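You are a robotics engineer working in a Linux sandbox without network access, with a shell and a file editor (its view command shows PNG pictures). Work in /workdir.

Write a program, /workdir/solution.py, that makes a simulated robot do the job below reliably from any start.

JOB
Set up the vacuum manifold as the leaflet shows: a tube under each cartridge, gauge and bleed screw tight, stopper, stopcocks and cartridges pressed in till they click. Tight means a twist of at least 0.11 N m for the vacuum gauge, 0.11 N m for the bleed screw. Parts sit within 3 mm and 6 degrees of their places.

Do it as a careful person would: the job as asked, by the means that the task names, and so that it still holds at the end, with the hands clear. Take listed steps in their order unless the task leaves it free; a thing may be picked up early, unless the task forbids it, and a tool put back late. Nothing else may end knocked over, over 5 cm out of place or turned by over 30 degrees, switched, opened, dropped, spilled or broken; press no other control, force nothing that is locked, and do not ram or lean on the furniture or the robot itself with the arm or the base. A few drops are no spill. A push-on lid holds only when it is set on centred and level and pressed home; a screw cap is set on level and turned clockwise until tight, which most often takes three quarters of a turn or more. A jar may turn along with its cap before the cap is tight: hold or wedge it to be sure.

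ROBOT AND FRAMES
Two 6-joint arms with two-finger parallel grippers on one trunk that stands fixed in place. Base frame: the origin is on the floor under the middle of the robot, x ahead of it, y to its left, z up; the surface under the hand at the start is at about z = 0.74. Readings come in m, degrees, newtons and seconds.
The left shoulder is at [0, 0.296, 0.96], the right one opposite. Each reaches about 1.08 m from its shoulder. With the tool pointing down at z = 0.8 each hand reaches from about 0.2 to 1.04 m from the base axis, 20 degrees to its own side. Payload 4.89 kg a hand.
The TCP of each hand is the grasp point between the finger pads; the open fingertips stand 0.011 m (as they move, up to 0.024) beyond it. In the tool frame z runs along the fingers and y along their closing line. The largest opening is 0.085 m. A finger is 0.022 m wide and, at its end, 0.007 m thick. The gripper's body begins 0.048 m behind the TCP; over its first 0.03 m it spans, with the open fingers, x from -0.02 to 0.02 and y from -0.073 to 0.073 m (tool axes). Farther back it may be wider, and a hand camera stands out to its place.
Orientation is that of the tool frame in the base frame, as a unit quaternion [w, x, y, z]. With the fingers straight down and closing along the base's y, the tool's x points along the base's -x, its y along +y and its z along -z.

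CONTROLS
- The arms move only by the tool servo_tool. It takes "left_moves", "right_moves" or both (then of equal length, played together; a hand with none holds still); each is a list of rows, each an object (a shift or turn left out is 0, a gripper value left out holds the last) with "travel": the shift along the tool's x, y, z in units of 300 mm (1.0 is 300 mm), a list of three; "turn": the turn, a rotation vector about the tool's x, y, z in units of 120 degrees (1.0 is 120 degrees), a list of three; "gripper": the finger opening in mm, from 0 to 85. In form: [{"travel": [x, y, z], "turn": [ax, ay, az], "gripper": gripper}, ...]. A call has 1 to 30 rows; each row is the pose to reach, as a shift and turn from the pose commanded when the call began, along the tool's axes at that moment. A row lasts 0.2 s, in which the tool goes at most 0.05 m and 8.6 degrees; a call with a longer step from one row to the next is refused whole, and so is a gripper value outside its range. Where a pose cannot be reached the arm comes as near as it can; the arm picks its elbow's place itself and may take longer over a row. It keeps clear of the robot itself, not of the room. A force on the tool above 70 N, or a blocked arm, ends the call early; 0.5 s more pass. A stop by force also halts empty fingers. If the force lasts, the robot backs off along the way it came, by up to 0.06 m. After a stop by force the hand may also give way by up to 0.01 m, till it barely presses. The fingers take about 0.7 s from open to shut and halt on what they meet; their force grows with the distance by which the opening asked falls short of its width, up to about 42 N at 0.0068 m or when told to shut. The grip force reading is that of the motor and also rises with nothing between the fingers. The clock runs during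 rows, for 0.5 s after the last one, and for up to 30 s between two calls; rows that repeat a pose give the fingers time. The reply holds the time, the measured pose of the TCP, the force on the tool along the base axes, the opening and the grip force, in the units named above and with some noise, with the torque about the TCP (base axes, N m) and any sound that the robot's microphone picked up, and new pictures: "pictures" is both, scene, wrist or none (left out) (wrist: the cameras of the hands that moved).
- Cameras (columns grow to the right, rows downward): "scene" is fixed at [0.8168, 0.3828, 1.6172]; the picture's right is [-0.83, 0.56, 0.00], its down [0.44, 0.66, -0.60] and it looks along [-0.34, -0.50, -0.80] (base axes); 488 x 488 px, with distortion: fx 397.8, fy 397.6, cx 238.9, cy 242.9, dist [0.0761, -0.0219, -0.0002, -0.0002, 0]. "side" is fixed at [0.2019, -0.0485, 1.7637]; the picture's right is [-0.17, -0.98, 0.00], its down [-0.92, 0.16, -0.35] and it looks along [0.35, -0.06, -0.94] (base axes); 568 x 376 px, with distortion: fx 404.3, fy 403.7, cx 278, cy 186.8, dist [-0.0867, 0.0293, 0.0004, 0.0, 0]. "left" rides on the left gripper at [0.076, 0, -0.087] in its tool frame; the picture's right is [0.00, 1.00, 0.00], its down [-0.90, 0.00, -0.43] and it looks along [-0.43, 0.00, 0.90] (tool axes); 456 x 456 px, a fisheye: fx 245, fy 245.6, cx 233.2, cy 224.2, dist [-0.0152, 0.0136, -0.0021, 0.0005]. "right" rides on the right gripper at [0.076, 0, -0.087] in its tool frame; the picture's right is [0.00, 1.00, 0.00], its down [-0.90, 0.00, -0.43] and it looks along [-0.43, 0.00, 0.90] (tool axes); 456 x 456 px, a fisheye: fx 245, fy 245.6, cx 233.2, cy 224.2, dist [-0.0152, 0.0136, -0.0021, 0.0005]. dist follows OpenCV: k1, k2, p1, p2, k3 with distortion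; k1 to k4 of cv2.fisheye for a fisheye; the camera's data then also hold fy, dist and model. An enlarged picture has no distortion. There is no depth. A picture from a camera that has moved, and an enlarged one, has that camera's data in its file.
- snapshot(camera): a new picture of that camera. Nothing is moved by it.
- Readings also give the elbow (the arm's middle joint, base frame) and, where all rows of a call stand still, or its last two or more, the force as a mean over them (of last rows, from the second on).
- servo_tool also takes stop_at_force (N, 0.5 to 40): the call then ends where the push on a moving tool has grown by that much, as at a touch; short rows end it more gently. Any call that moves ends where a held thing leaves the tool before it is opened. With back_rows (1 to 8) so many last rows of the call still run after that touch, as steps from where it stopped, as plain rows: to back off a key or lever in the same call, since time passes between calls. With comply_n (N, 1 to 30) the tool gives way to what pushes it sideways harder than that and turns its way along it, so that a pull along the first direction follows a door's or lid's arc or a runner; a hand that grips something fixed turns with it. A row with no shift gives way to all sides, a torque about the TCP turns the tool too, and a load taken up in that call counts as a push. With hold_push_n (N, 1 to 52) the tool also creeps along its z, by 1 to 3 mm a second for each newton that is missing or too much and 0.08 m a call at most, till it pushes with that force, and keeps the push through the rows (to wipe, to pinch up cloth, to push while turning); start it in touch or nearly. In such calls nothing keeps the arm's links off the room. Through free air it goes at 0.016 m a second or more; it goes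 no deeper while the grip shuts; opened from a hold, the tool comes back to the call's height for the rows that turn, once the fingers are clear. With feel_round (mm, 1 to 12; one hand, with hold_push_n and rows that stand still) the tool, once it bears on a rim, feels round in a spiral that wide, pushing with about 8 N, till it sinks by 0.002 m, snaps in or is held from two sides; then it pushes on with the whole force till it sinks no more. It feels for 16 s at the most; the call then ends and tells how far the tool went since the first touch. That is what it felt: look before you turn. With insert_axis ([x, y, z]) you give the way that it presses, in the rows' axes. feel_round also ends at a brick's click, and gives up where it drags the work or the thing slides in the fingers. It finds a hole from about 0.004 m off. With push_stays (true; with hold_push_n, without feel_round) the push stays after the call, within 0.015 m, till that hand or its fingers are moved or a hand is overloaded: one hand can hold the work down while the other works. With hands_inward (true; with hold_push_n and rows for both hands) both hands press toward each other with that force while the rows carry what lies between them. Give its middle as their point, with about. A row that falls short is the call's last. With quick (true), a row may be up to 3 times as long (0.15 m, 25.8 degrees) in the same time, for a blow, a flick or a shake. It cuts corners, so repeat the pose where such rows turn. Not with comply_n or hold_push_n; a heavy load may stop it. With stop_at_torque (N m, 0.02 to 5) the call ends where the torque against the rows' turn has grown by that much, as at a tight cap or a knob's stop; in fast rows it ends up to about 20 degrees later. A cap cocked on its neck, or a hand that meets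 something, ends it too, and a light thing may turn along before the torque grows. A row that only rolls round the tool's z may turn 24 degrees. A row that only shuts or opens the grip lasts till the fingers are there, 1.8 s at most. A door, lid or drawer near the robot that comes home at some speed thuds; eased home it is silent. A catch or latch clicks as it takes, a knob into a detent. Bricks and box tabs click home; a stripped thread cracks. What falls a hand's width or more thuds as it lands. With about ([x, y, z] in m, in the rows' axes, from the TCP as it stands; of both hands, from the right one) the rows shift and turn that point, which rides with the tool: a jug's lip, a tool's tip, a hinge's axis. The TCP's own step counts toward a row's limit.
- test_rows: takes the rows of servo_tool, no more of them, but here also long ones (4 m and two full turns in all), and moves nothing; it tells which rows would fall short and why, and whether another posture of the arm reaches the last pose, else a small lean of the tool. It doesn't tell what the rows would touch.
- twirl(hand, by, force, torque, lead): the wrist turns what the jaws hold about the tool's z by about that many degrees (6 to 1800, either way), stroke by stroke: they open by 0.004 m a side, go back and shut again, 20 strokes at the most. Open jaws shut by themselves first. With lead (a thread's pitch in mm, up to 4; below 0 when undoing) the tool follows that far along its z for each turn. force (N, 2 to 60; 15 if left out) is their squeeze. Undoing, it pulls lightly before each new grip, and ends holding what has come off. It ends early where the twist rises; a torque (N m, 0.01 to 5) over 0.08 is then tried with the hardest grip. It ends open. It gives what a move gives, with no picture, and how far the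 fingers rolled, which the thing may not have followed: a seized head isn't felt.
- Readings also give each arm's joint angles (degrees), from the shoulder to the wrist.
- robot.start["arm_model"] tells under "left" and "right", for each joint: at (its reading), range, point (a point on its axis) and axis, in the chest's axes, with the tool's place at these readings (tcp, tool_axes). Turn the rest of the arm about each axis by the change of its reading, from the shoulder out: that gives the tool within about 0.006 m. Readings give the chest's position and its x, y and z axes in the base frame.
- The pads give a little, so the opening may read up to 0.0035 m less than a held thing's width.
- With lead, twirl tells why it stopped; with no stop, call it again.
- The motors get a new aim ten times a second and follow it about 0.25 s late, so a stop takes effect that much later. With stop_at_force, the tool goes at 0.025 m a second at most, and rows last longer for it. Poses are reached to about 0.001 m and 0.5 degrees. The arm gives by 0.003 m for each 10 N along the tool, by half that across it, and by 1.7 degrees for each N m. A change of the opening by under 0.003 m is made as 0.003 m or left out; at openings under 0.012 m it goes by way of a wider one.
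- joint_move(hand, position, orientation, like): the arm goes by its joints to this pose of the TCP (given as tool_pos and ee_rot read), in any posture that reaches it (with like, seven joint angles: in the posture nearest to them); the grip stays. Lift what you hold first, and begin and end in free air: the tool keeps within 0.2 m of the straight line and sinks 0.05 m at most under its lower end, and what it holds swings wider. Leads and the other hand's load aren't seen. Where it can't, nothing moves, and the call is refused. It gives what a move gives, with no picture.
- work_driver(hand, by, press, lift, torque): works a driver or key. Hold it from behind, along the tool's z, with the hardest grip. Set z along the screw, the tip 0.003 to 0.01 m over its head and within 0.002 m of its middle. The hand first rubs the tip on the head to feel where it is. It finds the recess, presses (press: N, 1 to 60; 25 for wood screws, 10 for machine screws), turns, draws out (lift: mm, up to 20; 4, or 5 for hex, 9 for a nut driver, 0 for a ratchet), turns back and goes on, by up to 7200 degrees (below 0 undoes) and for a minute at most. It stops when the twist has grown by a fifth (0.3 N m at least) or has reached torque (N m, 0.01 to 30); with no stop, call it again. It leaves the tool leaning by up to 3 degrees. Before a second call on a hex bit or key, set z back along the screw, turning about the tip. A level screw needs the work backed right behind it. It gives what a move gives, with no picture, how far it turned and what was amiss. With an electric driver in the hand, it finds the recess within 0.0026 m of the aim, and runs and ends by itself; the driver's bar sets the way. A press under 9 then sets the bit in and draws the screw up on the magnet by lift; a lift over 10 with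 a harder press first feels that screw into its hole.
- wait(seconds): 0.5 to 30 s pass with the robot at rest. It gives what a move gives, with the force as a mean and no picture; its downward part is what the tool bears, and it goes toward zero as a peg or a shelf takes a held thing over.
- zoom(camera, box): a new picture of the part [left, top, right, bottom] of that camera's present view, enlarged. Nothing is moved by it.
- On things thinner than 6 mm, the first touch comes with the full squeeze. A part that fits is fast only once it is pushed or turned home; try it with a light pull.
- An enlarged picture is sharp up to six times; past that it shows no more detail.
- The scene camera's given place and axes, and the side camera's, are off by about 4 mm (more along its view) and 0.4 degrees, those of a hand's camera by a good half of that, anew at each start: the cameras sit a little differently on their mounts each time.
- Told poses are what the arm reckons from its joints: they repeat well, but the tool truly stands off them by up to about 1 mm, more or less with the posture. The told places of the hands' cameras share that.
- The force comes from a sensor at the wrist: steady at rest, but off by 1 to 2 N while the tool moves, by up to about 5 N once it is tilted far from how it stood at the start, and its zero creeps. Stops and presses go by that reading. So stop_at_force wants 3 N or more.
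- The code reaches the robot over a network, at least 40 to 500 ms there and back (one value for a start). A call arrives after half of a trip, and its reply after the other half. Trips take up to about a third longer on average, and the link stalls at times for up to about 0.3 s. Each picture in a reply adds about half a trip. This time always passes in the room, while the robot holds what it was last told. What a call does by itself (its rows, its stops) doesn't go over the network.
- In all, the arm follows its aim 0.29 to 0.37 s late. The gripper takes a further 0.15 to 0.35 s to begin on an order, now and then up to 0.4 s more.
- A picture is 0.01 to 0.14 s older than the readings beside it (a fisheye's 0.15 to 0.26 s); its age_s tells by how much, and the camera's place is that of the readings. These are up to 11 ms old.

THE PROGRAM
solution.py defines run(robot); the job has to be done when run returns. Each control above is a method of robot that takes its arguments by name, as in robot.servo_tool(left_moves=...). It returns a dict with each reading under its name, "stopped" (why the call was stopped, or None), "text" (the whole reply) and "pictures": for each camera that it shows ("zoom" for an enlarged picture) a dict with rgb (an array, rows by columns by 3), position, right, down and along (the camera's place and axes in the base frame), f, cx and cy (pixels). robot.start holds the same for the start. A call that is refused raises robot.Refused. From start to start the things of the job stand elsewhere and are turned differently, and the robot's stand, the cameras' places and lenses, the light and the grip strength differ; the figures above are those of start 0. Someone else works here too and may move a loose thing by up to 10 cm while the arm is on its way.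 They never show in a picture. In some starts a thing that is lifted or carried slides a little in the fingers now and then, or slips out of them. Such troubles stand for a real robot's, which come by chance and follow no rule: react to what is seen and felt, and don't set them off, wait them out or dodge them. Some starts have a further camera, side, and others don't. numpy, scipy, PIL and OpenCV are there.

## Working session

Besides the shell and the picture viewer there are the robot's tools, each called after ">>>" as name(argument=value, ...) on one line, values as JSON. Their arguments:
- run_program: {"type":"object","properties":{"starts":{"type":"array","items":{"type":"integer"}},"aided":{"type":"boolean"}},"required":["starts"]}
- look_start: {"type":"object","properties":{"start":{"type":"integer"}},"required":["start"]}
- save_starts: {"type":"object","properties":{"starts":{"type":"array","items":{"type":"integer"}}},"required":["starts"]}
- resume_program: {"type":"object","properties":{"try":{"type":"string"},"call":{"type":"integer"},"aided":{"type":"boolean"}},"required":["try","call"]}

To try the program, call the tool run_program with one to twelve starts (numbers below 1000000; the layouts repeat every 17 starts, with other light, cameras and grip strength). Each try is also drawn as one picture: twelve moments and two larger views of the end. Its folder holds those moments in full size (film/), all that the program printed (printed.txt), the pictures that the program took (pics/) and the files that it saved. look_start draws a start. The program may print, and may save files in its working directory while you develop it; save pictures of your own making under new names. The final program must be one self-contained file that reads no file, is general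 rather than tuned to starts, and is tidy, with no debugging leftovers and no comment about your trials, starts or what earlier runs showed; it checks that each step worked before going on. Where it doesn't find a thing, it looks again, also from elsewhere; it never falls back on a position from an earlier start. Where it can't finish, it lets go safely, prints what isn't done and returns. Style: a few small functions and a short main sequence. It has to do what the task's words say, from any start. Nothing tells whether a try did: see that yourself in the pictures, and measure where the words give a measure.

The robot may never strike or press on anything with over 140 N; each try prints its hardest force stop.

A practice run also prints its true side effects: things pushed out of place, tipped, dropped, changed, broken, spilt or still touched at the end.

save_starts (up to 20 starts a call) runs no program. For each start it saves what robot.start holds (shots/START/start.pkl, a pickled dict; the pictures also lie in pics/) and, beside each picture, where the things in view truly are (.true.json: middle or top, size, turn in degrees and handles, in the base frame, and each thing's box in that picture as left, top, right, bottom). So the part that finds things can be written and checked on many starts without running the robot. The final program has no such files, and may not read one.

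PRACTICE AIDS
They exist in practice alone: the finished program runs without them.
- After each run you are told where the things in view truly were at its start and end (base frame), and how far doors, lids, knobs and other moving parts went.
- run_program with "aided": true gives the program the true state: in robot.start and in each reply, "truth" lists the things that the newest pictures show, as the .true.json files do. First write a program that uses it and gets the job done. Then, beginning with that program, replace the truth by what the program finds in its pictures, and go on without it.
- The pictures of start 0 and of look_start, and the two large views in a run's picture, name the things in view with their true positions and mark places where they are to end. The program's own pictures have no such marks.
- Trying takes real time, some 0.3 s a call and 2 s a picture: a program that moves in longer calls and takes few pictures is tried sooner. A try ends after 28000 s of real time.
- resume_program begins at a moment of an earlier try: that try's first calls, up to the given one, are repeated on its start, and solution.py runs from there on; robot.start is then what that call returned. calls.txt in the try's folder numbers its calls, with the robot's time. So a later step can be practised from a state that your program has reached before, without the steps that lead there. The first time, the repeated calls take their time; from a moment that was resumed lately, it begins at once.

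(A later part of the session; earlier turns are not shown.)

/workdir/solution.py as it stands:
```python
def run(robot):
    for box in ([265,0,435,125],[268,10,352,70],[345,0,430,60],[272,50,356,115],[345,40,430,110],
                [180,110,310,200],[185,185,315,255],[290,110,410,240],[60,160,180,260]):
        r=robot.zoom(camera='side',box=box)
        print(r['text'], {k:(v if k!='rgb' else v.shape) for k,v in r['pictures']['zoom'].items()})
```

```bash
cd /workdir; ls -R runs | head -70; cat runs/002_start0/calls.txt; cat > mont.py <<'E'
import sys,cv2,numpy as np
def mont(files,out,cols=2,scale=1.0):
    ims=[cv2.imread(f) if isinstance(f,str) else f for f in files]
    ims=[cv2.resize(i,None,fx=scale,fy=scale,interpolation=cv2.INTER_CUBIC if scale>1 else cv2.INTER_AREA) if scale!=1 else i for i in ims]
    h=max(i.shape[0] for i in ims); w=max(i.shape[1] for i in ims)
    rows=(len(ims)+cols-1)//cols
    M=np.zeros((rows*h,cols*w,3),np.uint8)
    for k,i in enumerate(ims):
        M[k//cols*h:k//cols*h+i.shape[0],k%cols*w:k%cols*w+i.shape[1]]=i
    cv2.imwrite(out,M)
if __name__=='__main__':
    mont(sys.argv[4:],sys.argv[1],int(sys.argv[2]),float(sys.argv[3]))
E
python3 mont.py v/a.png 2 1.3 $(ls runs/002_start0/pics/*zoom*.png | sed -n 2,5p); python3 mont.py v/b.png 2 1.3 $(ls runs/002_start0/pics/*zoom*.png | sed -n 6,9p)
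```

```text
runs:
002_start0

runs/002_start0:
calls.txt
film
film.png
pics
printed.txt
solution.py

runs/002_start0/film:
00_0s.png
01_0s.png
02_0s.png
03_0s.png
04_0s.png
05_0s.png
06_1s.png
07_1s.png
08_1s.png
09_1s.png
10_1s.png
11_1s.png

runs/002_start0/pics:
000_left.json
000_left.png
000_right.json
000_right.png
000_scene.json
000_scene.png
000_side.json
000_side.png
001_zoom.json
001_zoom.png
002_zoom.json
002_zoom.png
003_zoom.json
003_zoom.png
004_zoom.json
004_zoom.png
005_zoom.json
005_zoom.png
006_zoom.json
006_zoom.png
007_zoom.json
007_zoom.png
008_zoom.json
008_zoom.png
009_zoom.json
009_zoom.png
1 0.1 s zoom
2 0.2 s zoom
3 0.4 s zoom
4 0.5 s zoom
5 0.6 s zoom
6 0.7 s zoom
7 0.8 s zoom
8 0.9 s zoom
9 1.0 s zoom
```

View /workdir/v/a.png

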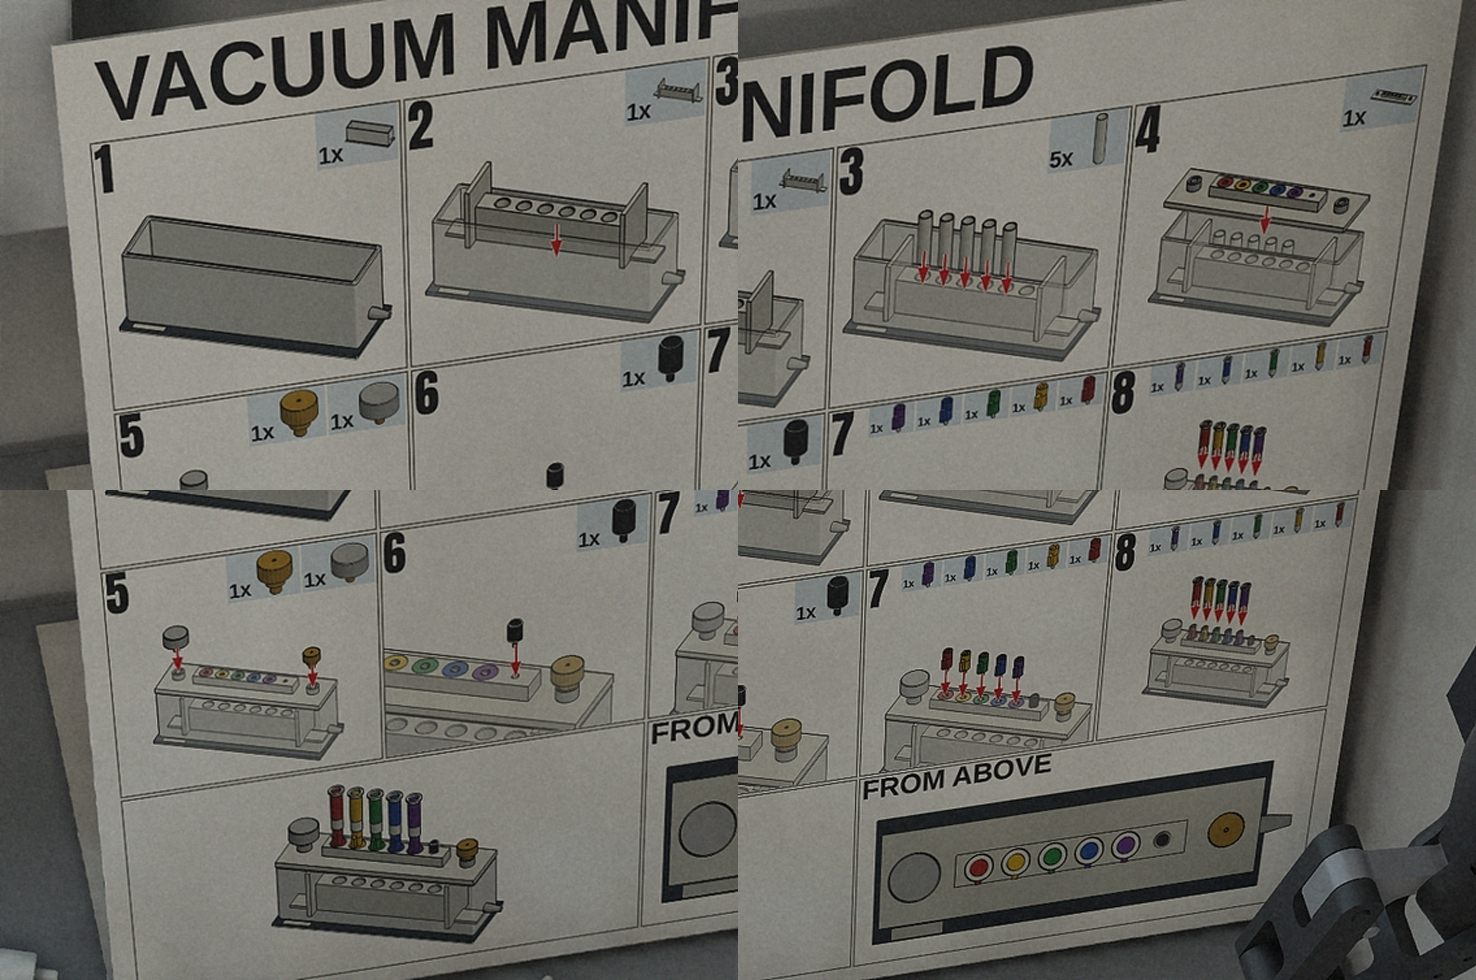

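View /workdir/v/b.png

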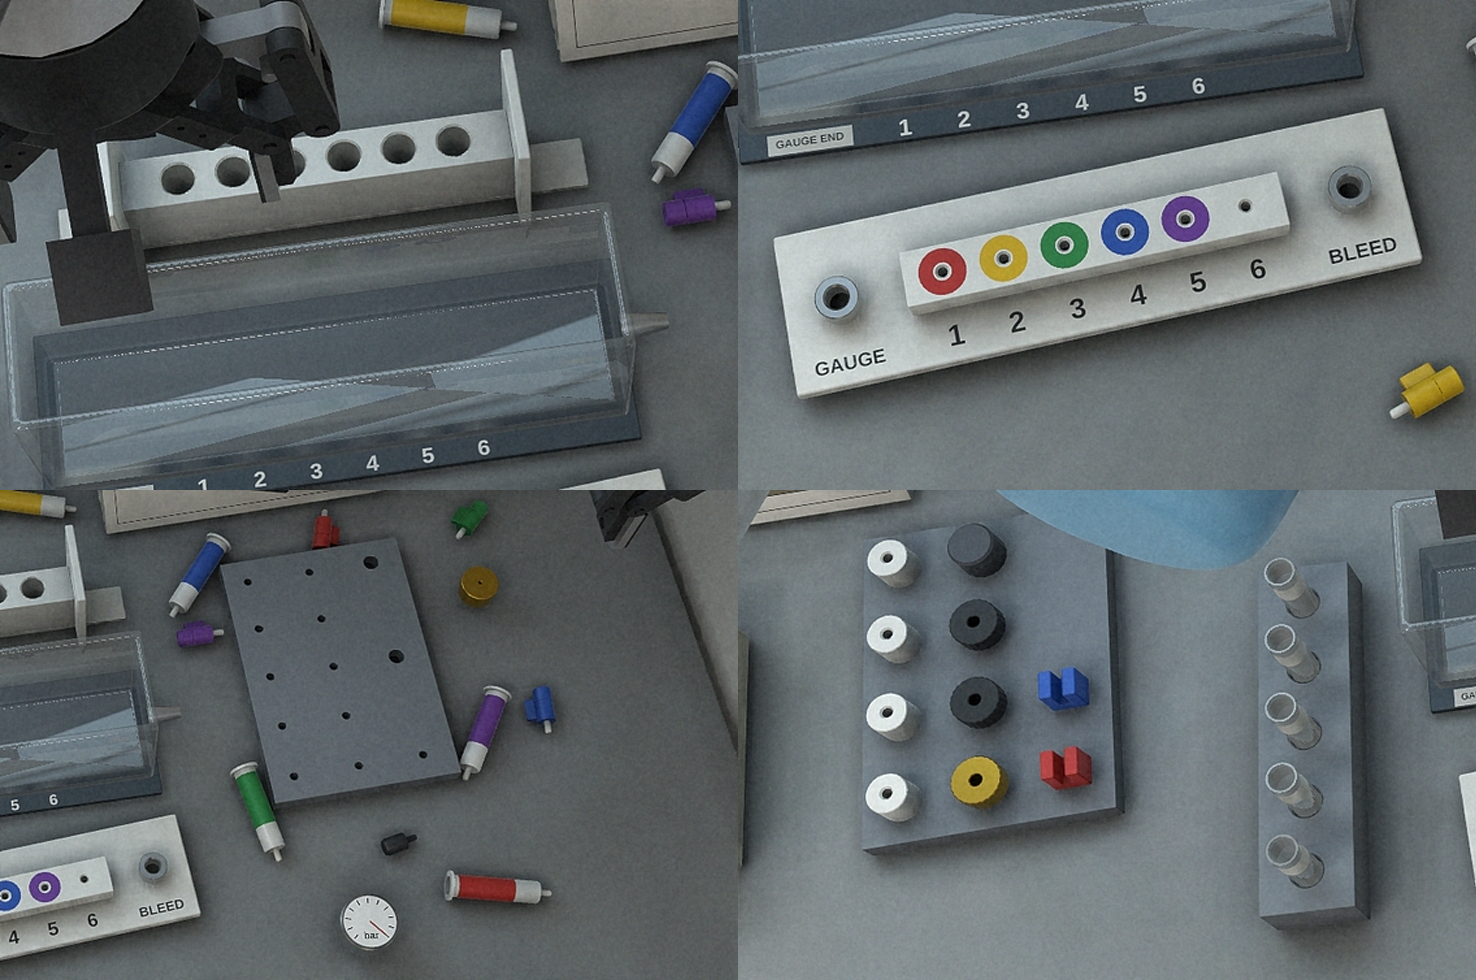

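```bash
cd /workdir; python3 mont.py v/a.png 3 1.0 $(for s in 1 2 3 4 5 6 7 8 9; do echo shots/$s/pics/000_side.png; done);  python3 mont.py v/b.png 3 1.0 $(for s in 10 11 12 13 14 15 16; do echo shots/$s/pics/000_side.png; done); python3 mont.py v/c.png 4 0.9 $(for s in 1 2 3 4 5 6 7 8 9 10 11 12; do echo shots/$s/pics/000_scene.png; done)
```

```text
(no output)
```

View /workdir/v/a.png

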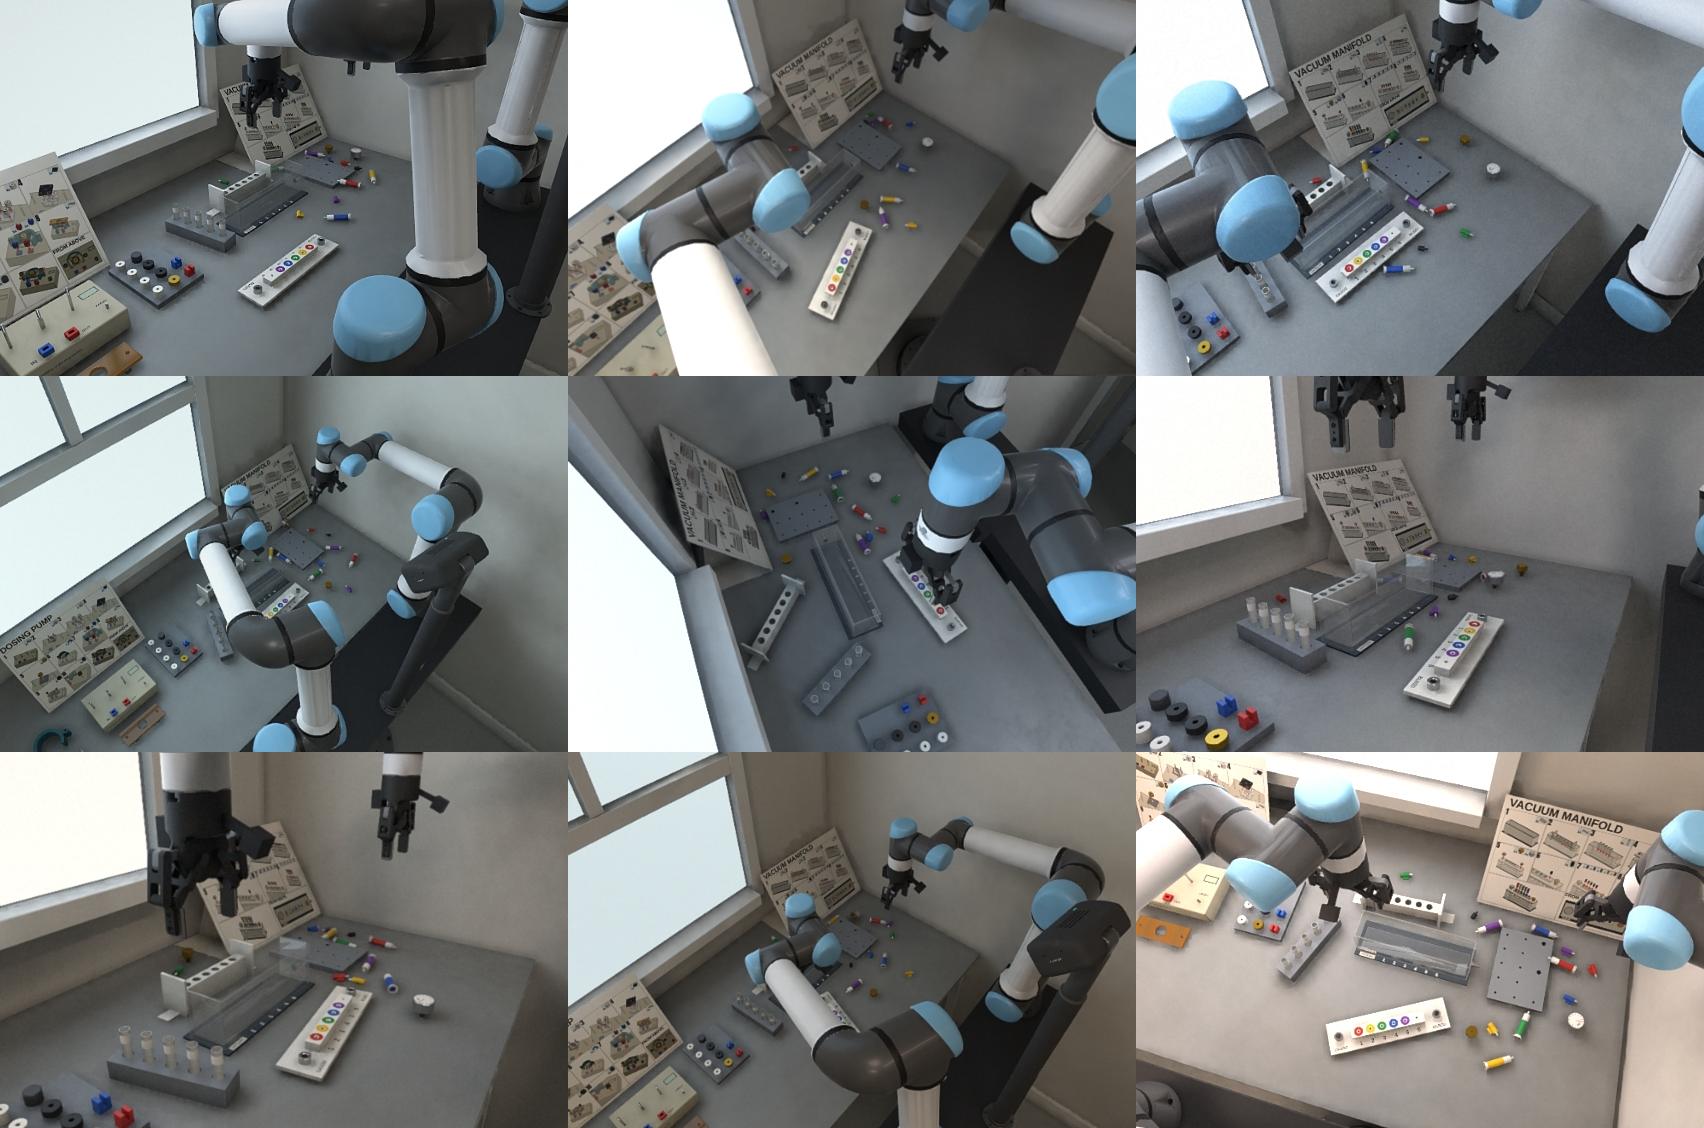

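View /workdir/v/b.png

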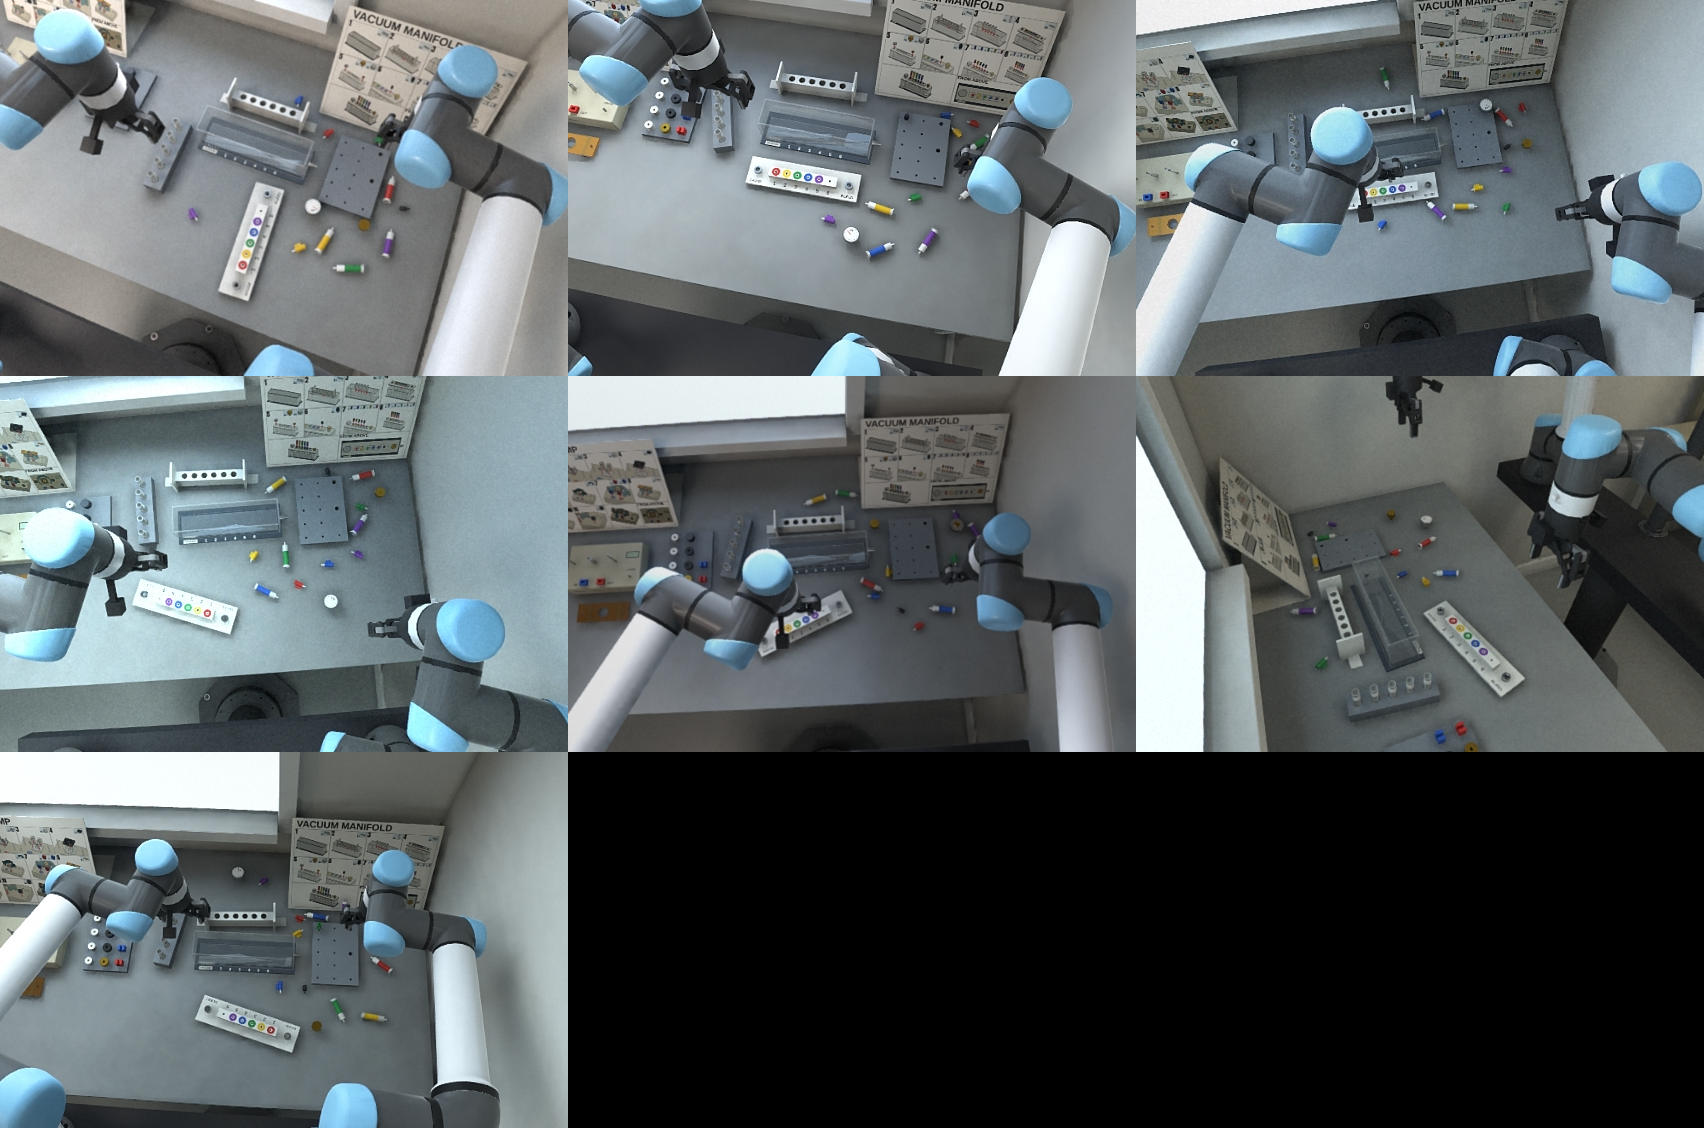

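View /workdir/v/c.png

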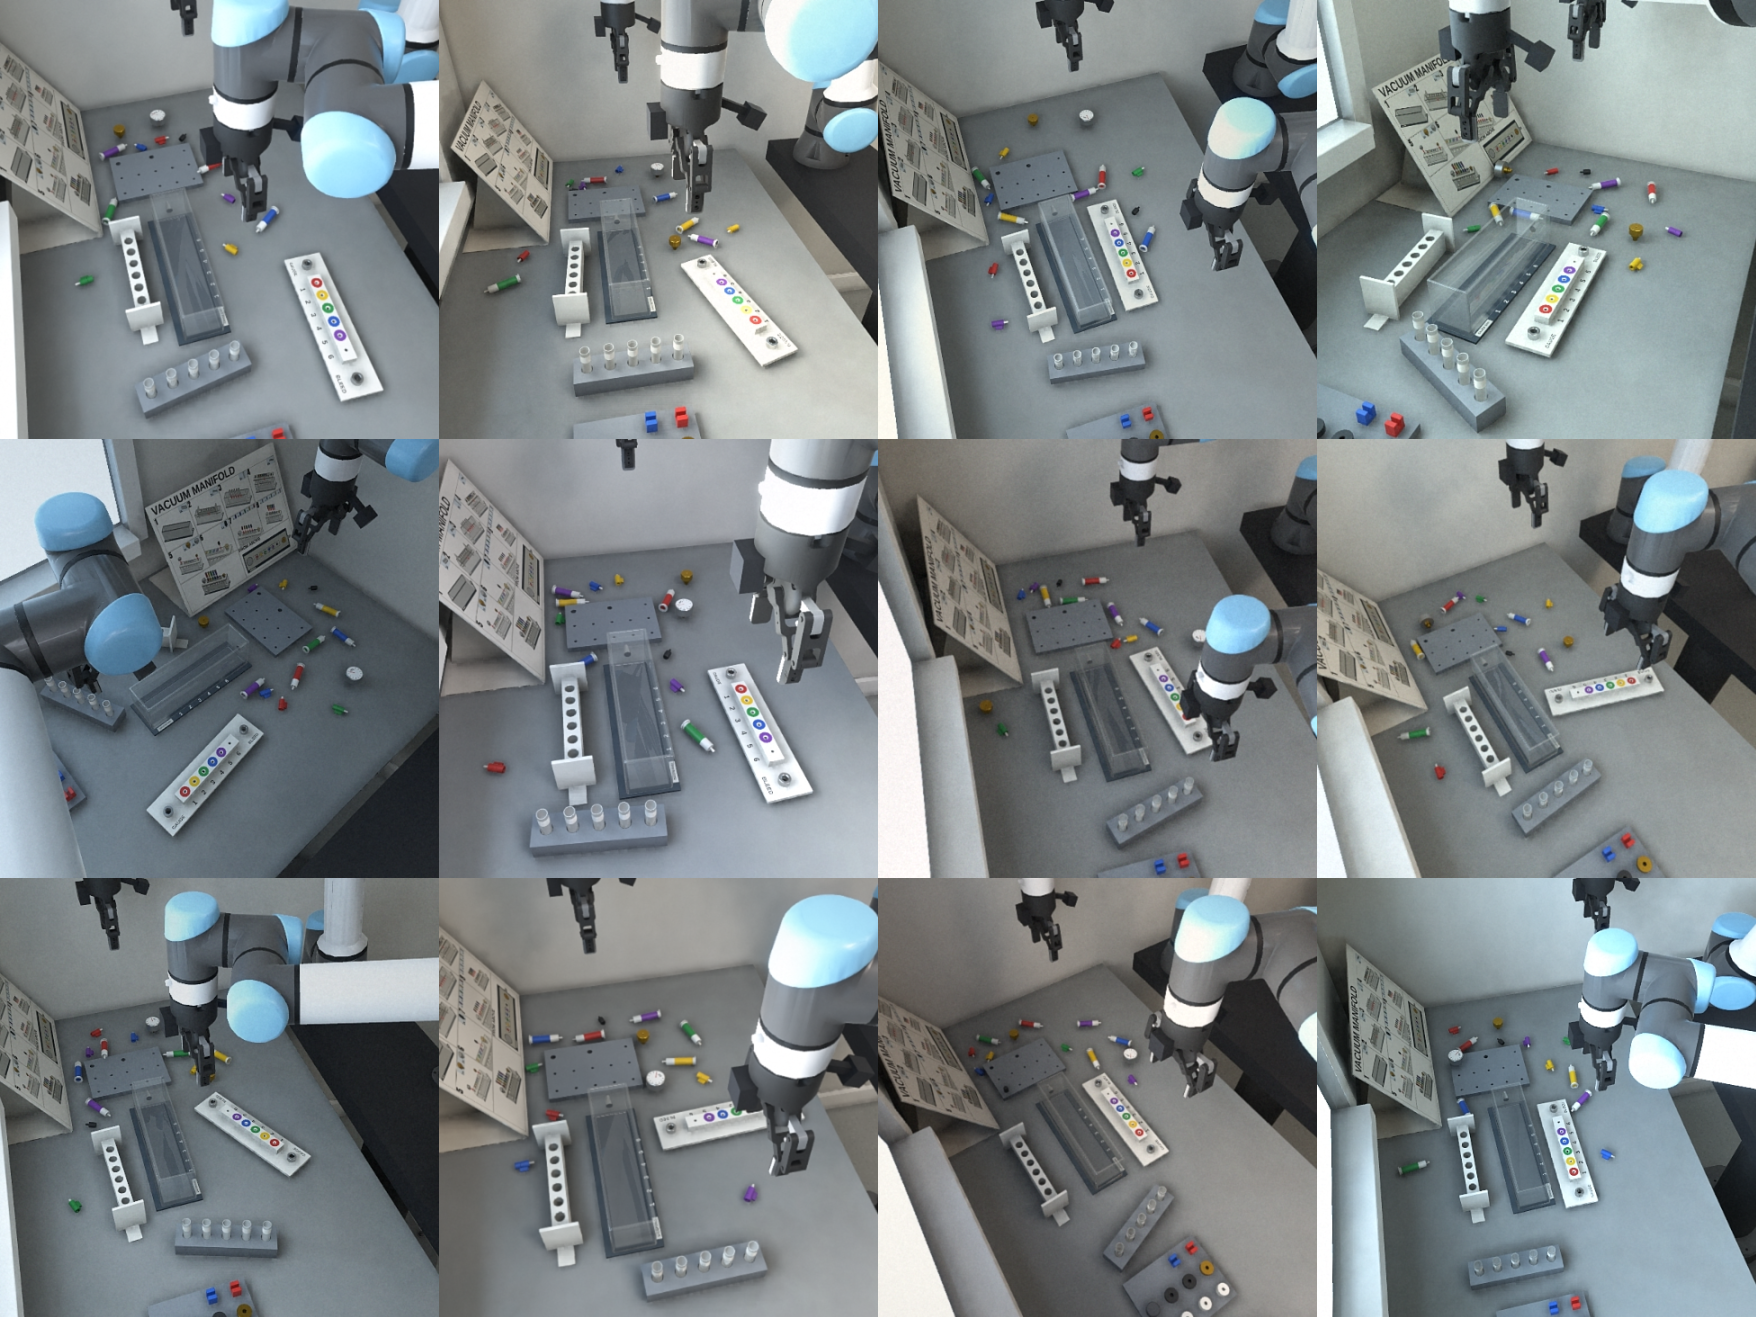

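```bash
cd /workdir; mkdir -p exp; cat > exp/lib0.py <<'E'
import numpy as np, cv2, time
from scipy.spatial.transform import Rotation as Rot
DOWN=np.diag([-1.,1.,-1.])
def rotz(d): return Rot.from_euler('z',d,degrees=True).as_matrix()
def roty(d): return Rot.from_euler('y',d,degrees=True).as_matrix()
def rotx(d): return Rot.from_euler('x',d,degrees=True).as_matrix()
def down(yaw=0,tilt=0): return rotz(yaw)@DOWN@roty(tilt)
CAMP=np.array([0.076,0,-0.087]); CAMA=np.array([-0.43,0,0.903])
class Arm:
    def __init__(s,robot,side):
        s.r=robot; s.side=side; s.take(robot.start); s.cam=robot.start['pictures'].get(side); s.sync()
    def sync(s): s.cp,s.cR=s.p.copy(),s.R.copy()
    def take(s,r):
        s.last=r
        s.p=np.array(r[s.side+'_tool_pos']); q=r[s.side+'_ee_rot']; s.R=Rot.from_quat([q[1],q[2],q[3],q[0]]).as_matrix()
        s.gap=r[s.side+'_finger_gap']; s.F=np.array(r[s.side+'_contact_force']); s.T=np.array(r[s.side+'_torque']); s.q=r[s.side+'_joint angles']
        if s.side in r.get('pictures',{}): s.cam=r['pictures'][s.side]
        return r
    def rows(s,p,R,step=0.048,ang=8.3):
        d=s.cR.T@(np.array(p)-s.cp); w=Rot.from_matrix(s.cR.T@R).as_rotvec(degrees=True)
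        n=max(1,int(np.ceil(max(np.linalg.norm(d)/step,np.linalg.norm(w)/ang))))
        return [dict(travel=list(d*k/n/0.3),turn=list(w*k/n/120)) for k in range(1,n+1)]
    def go(s,p=None,R=None,grip=None,step=0.048,ang=8.3,hold=0,**kw):
        p=s.cp if p is None else np.array(p,float); R=s.cR if R is None else R
        rows=s.rows(p,R,step,ang)
        if len(rows)+hold>30:
            w=Rot.from_matrix(s.cR.T@R).as_rotvec()
            s.go((s.cp+p)/2,s.cR@Rot.from_rotvec(w/2).as_matrix(),grip,step,ang)
            return s.go(p,R,grip,step,ang,hold,**kw)
        rows+= [dict(rows[-1]) for _ in range(hold)]
        if grip is not None:
            for r in rows: r['gripper']=grip
        r=s.take(s.r.servo_tool(**{s.side+'_moves':rows},**kw))
        s.cp,s.cR=p.copy(),R.copy()
        if r['stopped'] or np.linalg.norm(s.p-p)>0.004 or kw.get('hold_push_n'):
            print('STOP',r['stopped'],np.round(s.p-p,4)); s.sync()
        return r
    def grip(s,g): return s.go(grip=g)
    def view(s,target,dist,R):
        s.go(np.array(target)-R@(CAMP+CAMA*dist),R,hold=1)
    def zoom(s,pt,times):
        c=s.cam; v=s.R.T@(np.array(pt)-s.p)-CAMP
        x,y,z=v[1],v@np.array([-0.903,0,-0.43]),v@CAMA
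        r=np.hypot(x,y); th=np.arctan2(r,z); u=c['cx']+c['f']*th*x/max(r,1e-9); w=c['cy']+c['f']*th*y/max(r,1e-9)
        h=228/times
        return s.r.zoom(camera=s.side,box=[int(max(0,u-h)),int(max(0,w-h)),int(min(456,u+h)),int(min(456,w+h))])
E
cat > exp/e1.py <<'E'
def run(robot):
    t0=time.time()
    L,R=Arm(robot,'left'),Arm(robot,'right')
    L.go([0.5,0.35,1.1],down())
    print(L.last['text'],time.time()-t0)
    def show(a,pt,d,Rm,z):
        a.view(pt,d,Rm); r=a.zoom(pt,z); print(r['text'],{k:(v if k!='rgb' else v.shape) for k,v in r['pictures']['zoom'].items()}, a.p-a.cp, time.time()-t0, a.last['time_s'])
    show(R,[0.408,-0.158,0.746],0.18,down(0,25),6)
    show(R,[0.408,-0.158,0.746],0.18,down(0,-15),6)
    show(R,[0.448,-0.382,0.749],0.18,down(0,25),4)
    show(R,[0.49,-0.305,0.746],0.18,down(0,25),6)
    show(R,[0.445,-0.28,0.76],0.18,down(0,-25),5)
    show(R,[0.69,-0.425,0.755],0.2,down(0,-25),6)
    R.go([0.45,-0.35,1.05],down())
    show(L,[0.723,-0.024,0.778],0.35,down(0,25),2)
    show(L,[0.616,-0.025,0.80],0.35,down(0,25),2)
    show(L,[0.498,-0.024,0.76],0.35,down(0,25),2)
    show(L,[0.56,0.198,0.8],0.25,down(0,25),2)
    show(L,[0.616,0.08,0.78],0.25,down(0,-20),3)
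    show(L,[0.616,-0.13,0.78],0.25,down(0,-20),3)
E
cat exp/lib0.py exp/e1.py > solution.py
```

```text
(no output)
```

>>> run_program(starts=[0])

```text
start 0: the program ran to its end; ended at 29 s after 26 calls; force stops 0; side effects: none; picture: runs/003_start0/film.png
truly, at the start (base frame, m): manifold tank middle [0.616, -0.025, 0.788], turned -92.0 degrees; collection rack middle [0.723, -0.024, 0.778], turned -91.0 degrees; manifold lid middle [0.498, -0.024, 0.755], turned -87.0 degrees; collection tube middle [0.484, 0.203, 0.781], turned -93.0 degrees; collection tube middle [0.522, 0.201, 0.781], turned -93.0 degrees; collection tube middle [0.56, 0.198, 0.781], turned -93.0 degrees; collection tube middle [0.598, 0.196, 0.781], turned -93.0 degrees; collection tube middle [0.636, 0.194, 0.781], turned -93.0 degrees; red stopcock middle [0.752, -0.328, 0.745], turned -109.0 degrees; red cartridge middle [0.448, -0.382, 0.749], turned -104.0 degrees; yellow stopcock middle [0.408, -0.158, 0.745], turned 19.0 degrees; yellow cartridge middle [0.814, -0.105, 0.749], turned -107.0 degrees; green stopcock middle [0.742, -0.437, 0.745], turned 43.0 degrees; green cartridge middle [0.532, -0.228, 0.749], turned -171.0 degrees; blue stopcock middle [0.576, -0.449, 0.745], turned 83.0 degrees; blue cartridge middle [0.727, -0.219, 0.749], turned 52.0 degrees
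truly, at the end (base frame, m): manifold tank middle [0.616, -0.025, 0.788], turned -92.0 degrees; collection rack middle [0.723, -0.024, 0.778], turned -91.0 degrees; manifold lid middle [0.498, -0.024, 0.755], turned -87.0 degrees; collection tube middle [0.484, 0.203, 0.781], turned -93.0 degrees; collection tube middle [0.522, 0.201, 0.781], turned -93.0 degrees; collection tube middle [0.56, 0.198, 0.781], turned -93.0 degrees; collection tube middle [0.598, 0.196, 0.781], turned -93.0 degrees; collection tube middle [0.636, 0.194, 0.781], turned -93.0 degrees; red stopcock middle [0.752, -0.328, 0.745], turned -109.0 degrees; red cartridge middle [0.448, -0.382, 0.749], turned -104.0 degrees; yellow stopcock middle [0.408, -0.158, 0.745], turned 19.0 degrees; yellow cartridge middle [0.814, -0.105, 0.749], turned -107.0 degrees; green stopcock middle [0.742, -0.437, 0.745], turned 43.0 degrees; green cartridge middle [0.532, -0.228, 0.749], turned -171.0 degrees; blue stopcock middle [0.576, -0.449, 0.745], turned 83.0 degrees; blue cartridge middle [0.727, -0.219, 0.749], turned 52.0 degrees
9,  0.8818]), 'right': array([ 0.001 ,  1.    , -0.0018]), 'down': array([0.6398, 0.0008, 0.7686]), 'along': array([ 0.7686, -0.0019, -0.6398]), 'f': 1443.8, 'cx': 222.8, 'cy': 222.8, 'age_s': 0.215, 'rgb': (456, 456, 3)} [-0.00037985 -0.0008     -0.00040423] 16.248055934906006 14.8
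STOP None [-0.0294  0.0425  0.0087]
1.60 times; it has an f, cx and cy of its own {'position': array([0.6847, 0.0199, 1.1347]), 'right': array([0.0033, 1.    , 0.0045]), 'down': array([ 0.998 , -0.0036,  0.0637]), 'along': array([ 0.0637,  0.0042, -0.998 ]), 'f': 391.7, 'cx': 297.3, 'cy': 204.4, 'age_s': 0.188, 'rgb': (456, 456, 3)} [0. 0. 0.] 20.42227029800415 19.5
1.69 times; it has an f, cx and cy of its own {'position': array([ 0.6134, -0.0224,  1.1521]), 'right': array([-0.0038,  1.    , -0.0034]), 'down': array([1.0e+00, 3.8e-03, 7.0e-04]), 'along': array([ 7.0e-04, -3.4e-03, -1.0e+00]), 'f': 414.4, 'cx': 228.3, 'cy': 225.8, 'age_s': 0.197, 'rgb': (456, 456, 3)} [-0.00058078  0.0007      0.00122514] 22.245025873184204 20.9
1.69 times; it has an f, cx and cy of its own {'position': array([ 0.4957, -0.0221,  1.1132]), 'right': array([-0.004 ,  1.    , -0.0038]), 'down': array([1.e+00, 4.e-03, 9.e-04]), 'along': array([ 9.0e-04, -3.8e-03, -1.0e+00]), 'f': 414.4, 'cx': 228.3, 'cy': 225.8, 'age_s': 0.173, 'rgb': (456, 456, 3)} [-0.00048078  0.0005      0.00222514] 23.887199878692627 22.6
1.69 times; it has an f, cx and cy of its own {'position': array([0.5566, 0.1996, 1.0513]), 'right': array([-0.0042,  1.    , -0.0048]), 'down': array([1.0e+00, 4.2e-03, 3.0e-04]), 'along': array([ 3.0e-04, -4.8e-03, -1.0e+00]), 'f': 413.0, 'cx': 225.8, 'cy': 221.2, 'age_s': 0.194, 'rgb': (456, 456, 3)} [-0.00198959  0.          0.00033732] 26.040959358215332 24.5
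2.80 times; it has an f, cx and cy of its own {'position': array([0.4362, 0.0812, 0.9582]), 'right': array([-0.0043,  1.    , -0.0052]), 'down': array([0.706 , 0.0067, 0.7082]), 'along': array([ 7.082e-01, -6.000e-04, -7.060e-01]), 'f': 685.1, 'cx': 228.5, 'cy': 225.2, 'age_s': 0.181, 'rgb': (456, 456, 3)} [-0.00184439  0.0001      0.00109128] 28.320346117019653 26.7
2.79 times; it has an f, cx and cy of its own {'position': array([ 0.4375, -0.1293,  0.9595]), 'right': array([-0.0039,  1.    , -0.0046]), 'down': array([0.7064, 0.006 , 0.7077]), 'along': array([ 7.078e-01, -5.000e-04, -7.065e-01]), 'f': 684.5, 'cx': 228.3, 'cy': 231.6, 'age_s': 0.172, 'rgb': (456, 456, 3)} [-0.00064439 -0.0004      0.00279128] 30.495292901992798 28.7
```

```bash
cd /workdir; d=$(ls -d runs/* | tail -1); cat $d/printed.txt | cut -c1-420; python3 mont.py v/a.png 3 1.2 $(ls $d/pics/*zoom*.png | sed -n 1,6p); python3 mont.py v/b.png 3 1.2 $(ls $d/pics/*zoom*.png | sed -n 7,12p)
```

```text
time_s: 2.1
left_tool_pos: [0.4993, 0.3499, 1.0999]
left_ee_rot: [0.0, 0.0, 1.0, -0.003]
left_contact_force: [0.9, 0.4, 0.4]
left_torque: [-0.05, 0.13, -0.01]
left_finger_gap: 0.0851
left_grip_force: 0.1
left_joint angles: [-8.6, -9.0, 0.0, 104.5, 95.5, 89.7, -8.6]
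left_elbow: [-0.0051, 0.4031, 1.3801]
right_tool_pos: [0.5533, -0.4382, 1.0732]
right_ee_rot: [0.002, 0.0, 1.0, 0.0]
right_contact_force: [-0.2, 0.2, 0.2]
right_torque: [-0.01, -0.03, -0.01]
right_finger_gap: 0.0851
right_grip_force: 0.0
right_joint angles: [-17.9, -1.6, 0.0, 101.8, 100.4, 89.9, -17.9]
right_elbow: [0.051, -0.41, 1.3849]
left joints allow a turn about the tool's z of: [160.0, -180.0]
chest position: [0.0, 0.0001, 0.96]
chest axes: [[1.0, 0.0001, 0.0], [-0.0001, 1.0, 0.0], [0.0, 0.0, 1.0]] 1.6424522399902344
5.89 times; it has an f, cx and cy of its own {'position': array([ 0.4067, -0.1587,  0.9248]), 'right': array([3.1e-03, 1.0e+00, 4.0e-04]), 'down': array([ 1.    , -0.0031,  0.0046]), 'along': array([ 4.6e-03,  4.0e-04, -1.0e+00]), 'f': 1443.8, 'cx': 228.9, 'cy': 222.8, 'age_s': 0.214, 'rgb': (456, 456, 3)} [-0.00085575 -0.0002     -0.00035416] 4.379760026931763 4.7
5.89 times; it has an f, cx and cy of its own {'position': array([ 0.2907, -0.1585,  0.8821]), 'right': array([ 0.0032,  1.    , -0.0016]), 'down': array([ 0.7604, -0.0013,  0.6494]), 'along': array([ 0.6494, -0.0033, -0.7604]), 'f': 1443.8, 'cx': 228.9, 'cy': 228.9, 'age_s': 0.201, 'rgb': (456, 456, 3)} [-0.00079651 -0.0004      0.00029631] 7.152492046356201 6.7
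3.85 times; it has an f, cx and cy of its own {'position': array([ 0.4465, -0.3828,  0.9277]), 'right': array([-0.0011,  1.    ,  0.0028]), 'down': array([1.    , 0.0011, 0.0069]), 'along': array([ 0.0069,  0.0028, -1.    ]), 'f': 943.0, 'cx': 228.5, 'cy': 224.5, 'age_s': 0.198, 'rgb': (456, 456, 3)} [-6.55752590e-04 -1.00000000e-04 -2.54155799e-04] 9.318350553512573 8.9
5.89 times; it has an f, cx and cy of its own {'position': array([ 0.4882, -0.3057,  0.9252]), 'right': array([-0.0016,  1.    ,  0.001 ]), 'down': array([1.    , 0.0016, 0.0067]), 'along': array([ 0.0067,  0.001 , -1.    ]), 'f': 1443.8, 'cx': 228.9, 'cy': 222.8, 'age_s': 0.198, 'rgb': (456, 456, 3)} [-8.55752590e-04  1.00000000e-04  2.45844201e-04] 10.972512006759644 10.2
4.85 times; it has an f, cx and cy of its own {'position': array([ 0.3063, -0.2802,  0.8744]), 'right': array([ 0.0018,  1.    , -0.0013]), 'down': array([ 6.385e-01, -1.000e-04,  7.697e-01]), 'along': array([ 0.7697, -0.0022, -0.6385]), 'f': 1188.2, 'cx': 231.2, 'cy': 228.7, 'age_s': 0.218, 'rgb': (456, 456, 3)} [-0.00030659  0.0004      0.00032918] 14.09619402885437 12.6
5.89 times; it has an f, cx and cy of its own {'position': array([ 0.5359, -0.4259,  0.8818]), 'right': array([ 0.001 ,  1.    , -0.0018]), 'down': array([0.6398, 0.0008, 0.7686]), 'along': array([ 0.7686, -0.0019, -0.6398]), 'f': 1443.8, 'cx': 222.8, 'cy': 222.8, 'age_s': 0.215, 'rgb': (456, 456, 3)} [-0.00037985 -0.0008     -0.00040423] 16.248055934906006 14.8
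STOP None [-0.0294  0.0425  0.0087]
1.60 times; it has an f, cx and cy of its own {'position': array([0.6847, 0.0199, 1.1347]), 'right': array([0.0033, 1.    , 0.0045]), 'down': array([ 0.998 , -0.0036,  0.0637]), 'along': array([ 0.0637,  0.0042, -0.998 ]), 'f': 391.7, 'cx': 297.3, 'cy': 204.4, 'age_s': 0.188, 'rgb': (456, 456, 3)} [0. 0. 0.] 20.42227029800415 19.5
1.69 times; it has an f, cx and cy of its own {'position': array([ 0.6134, -0.0224,  1.1521]), 'right': array([-0.0038,  1.    , -0.0034]), 'down': array([1.0e+00, 3.8e-03, 7.0e-04]), 'along': array([ 7.0e-04, -3.4e-03, -1.0e+00]), 'f': 414.4, 'cx': 228.3, 'cy': 225.8, 'age_s': 0.197, 'rgb': (456, 456, 3)} [-0.00058078  0.0007      0.00122514] 22.245025873184204 20.9
1.69 times; it has an f, cx and cy of its own {'position': array([ 0.4957, -0.0221,  1.1132]), 'right': array([-0.004 ,  1.    , -0.0038]), 'down': array([1.e+00, 4.e-03, 9.e-04]), 'along': array([ 9.0e-04, -3.8e-03, -1.0e+00]), 'f': 414.4, 'cx': 228.3, 'cy': 225.8, 'age_s': 0.173, 'rgb': (456, 456, 3)} [-0.00048078  0.0005      0.00222514] 23.887199878692627 22.6
1.69 times; it has an f, cx and cy of its own {'position': array([0.5566, 0.1996, 1.0513]), 'right': array([-0.0042,  1.    , -0.0048]), 'down': array([1.0e+00, 4.2e-03, 3.0e-04]), 'along': array([ 3.0e-04, -4.8e-03, -1.0e+00]), 'f': 413.0, 'cx': 225.8, 'cy': 221.2, 'age_s': 0.194, 'rgb': (456, 456, 3)} [-0.00198959  0.          0.00033732] 26.040959358215332 24.5
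2.80 times; it has an f, cx and cy of its own {'position': array([0.4362, 0.0812, 0.9582]), 'right': array([-0.0043,  1.    , -0.0052]), 'down': array([0.706 , 0.0067, 0.7082]), 'along': array([ 7.082e-01, -6.000e-04, -7.060e-01]), 'f': 685.1, 'cx': 228.5, 'cy': 225.2, 'age_s': 0.181, 'rgb': (456, 456, 3)} [-0.00184439  0.0001      0.00109128] 28.320346117019653 26.7
2.79 times; it has an f, cx and cy of its own {'position': array([ 0.4375, -0.1293,  0.9595]), 'right': array([-0.0039,  1.    , -0.0046]), 'down': array([0.7064, 0.006 , 0.7077]), 'along': array([ 7.078e-01, -5.000e-04, -7.065e-01]), 'f': 684.5, 'cx': 228.3, 'cy': 231.6, 'age_s': 0.172, 'rgb': (456, 456, 3)} [-0.00064439 -0.0004      0.00279128] 30.495292901992798 28.7
```

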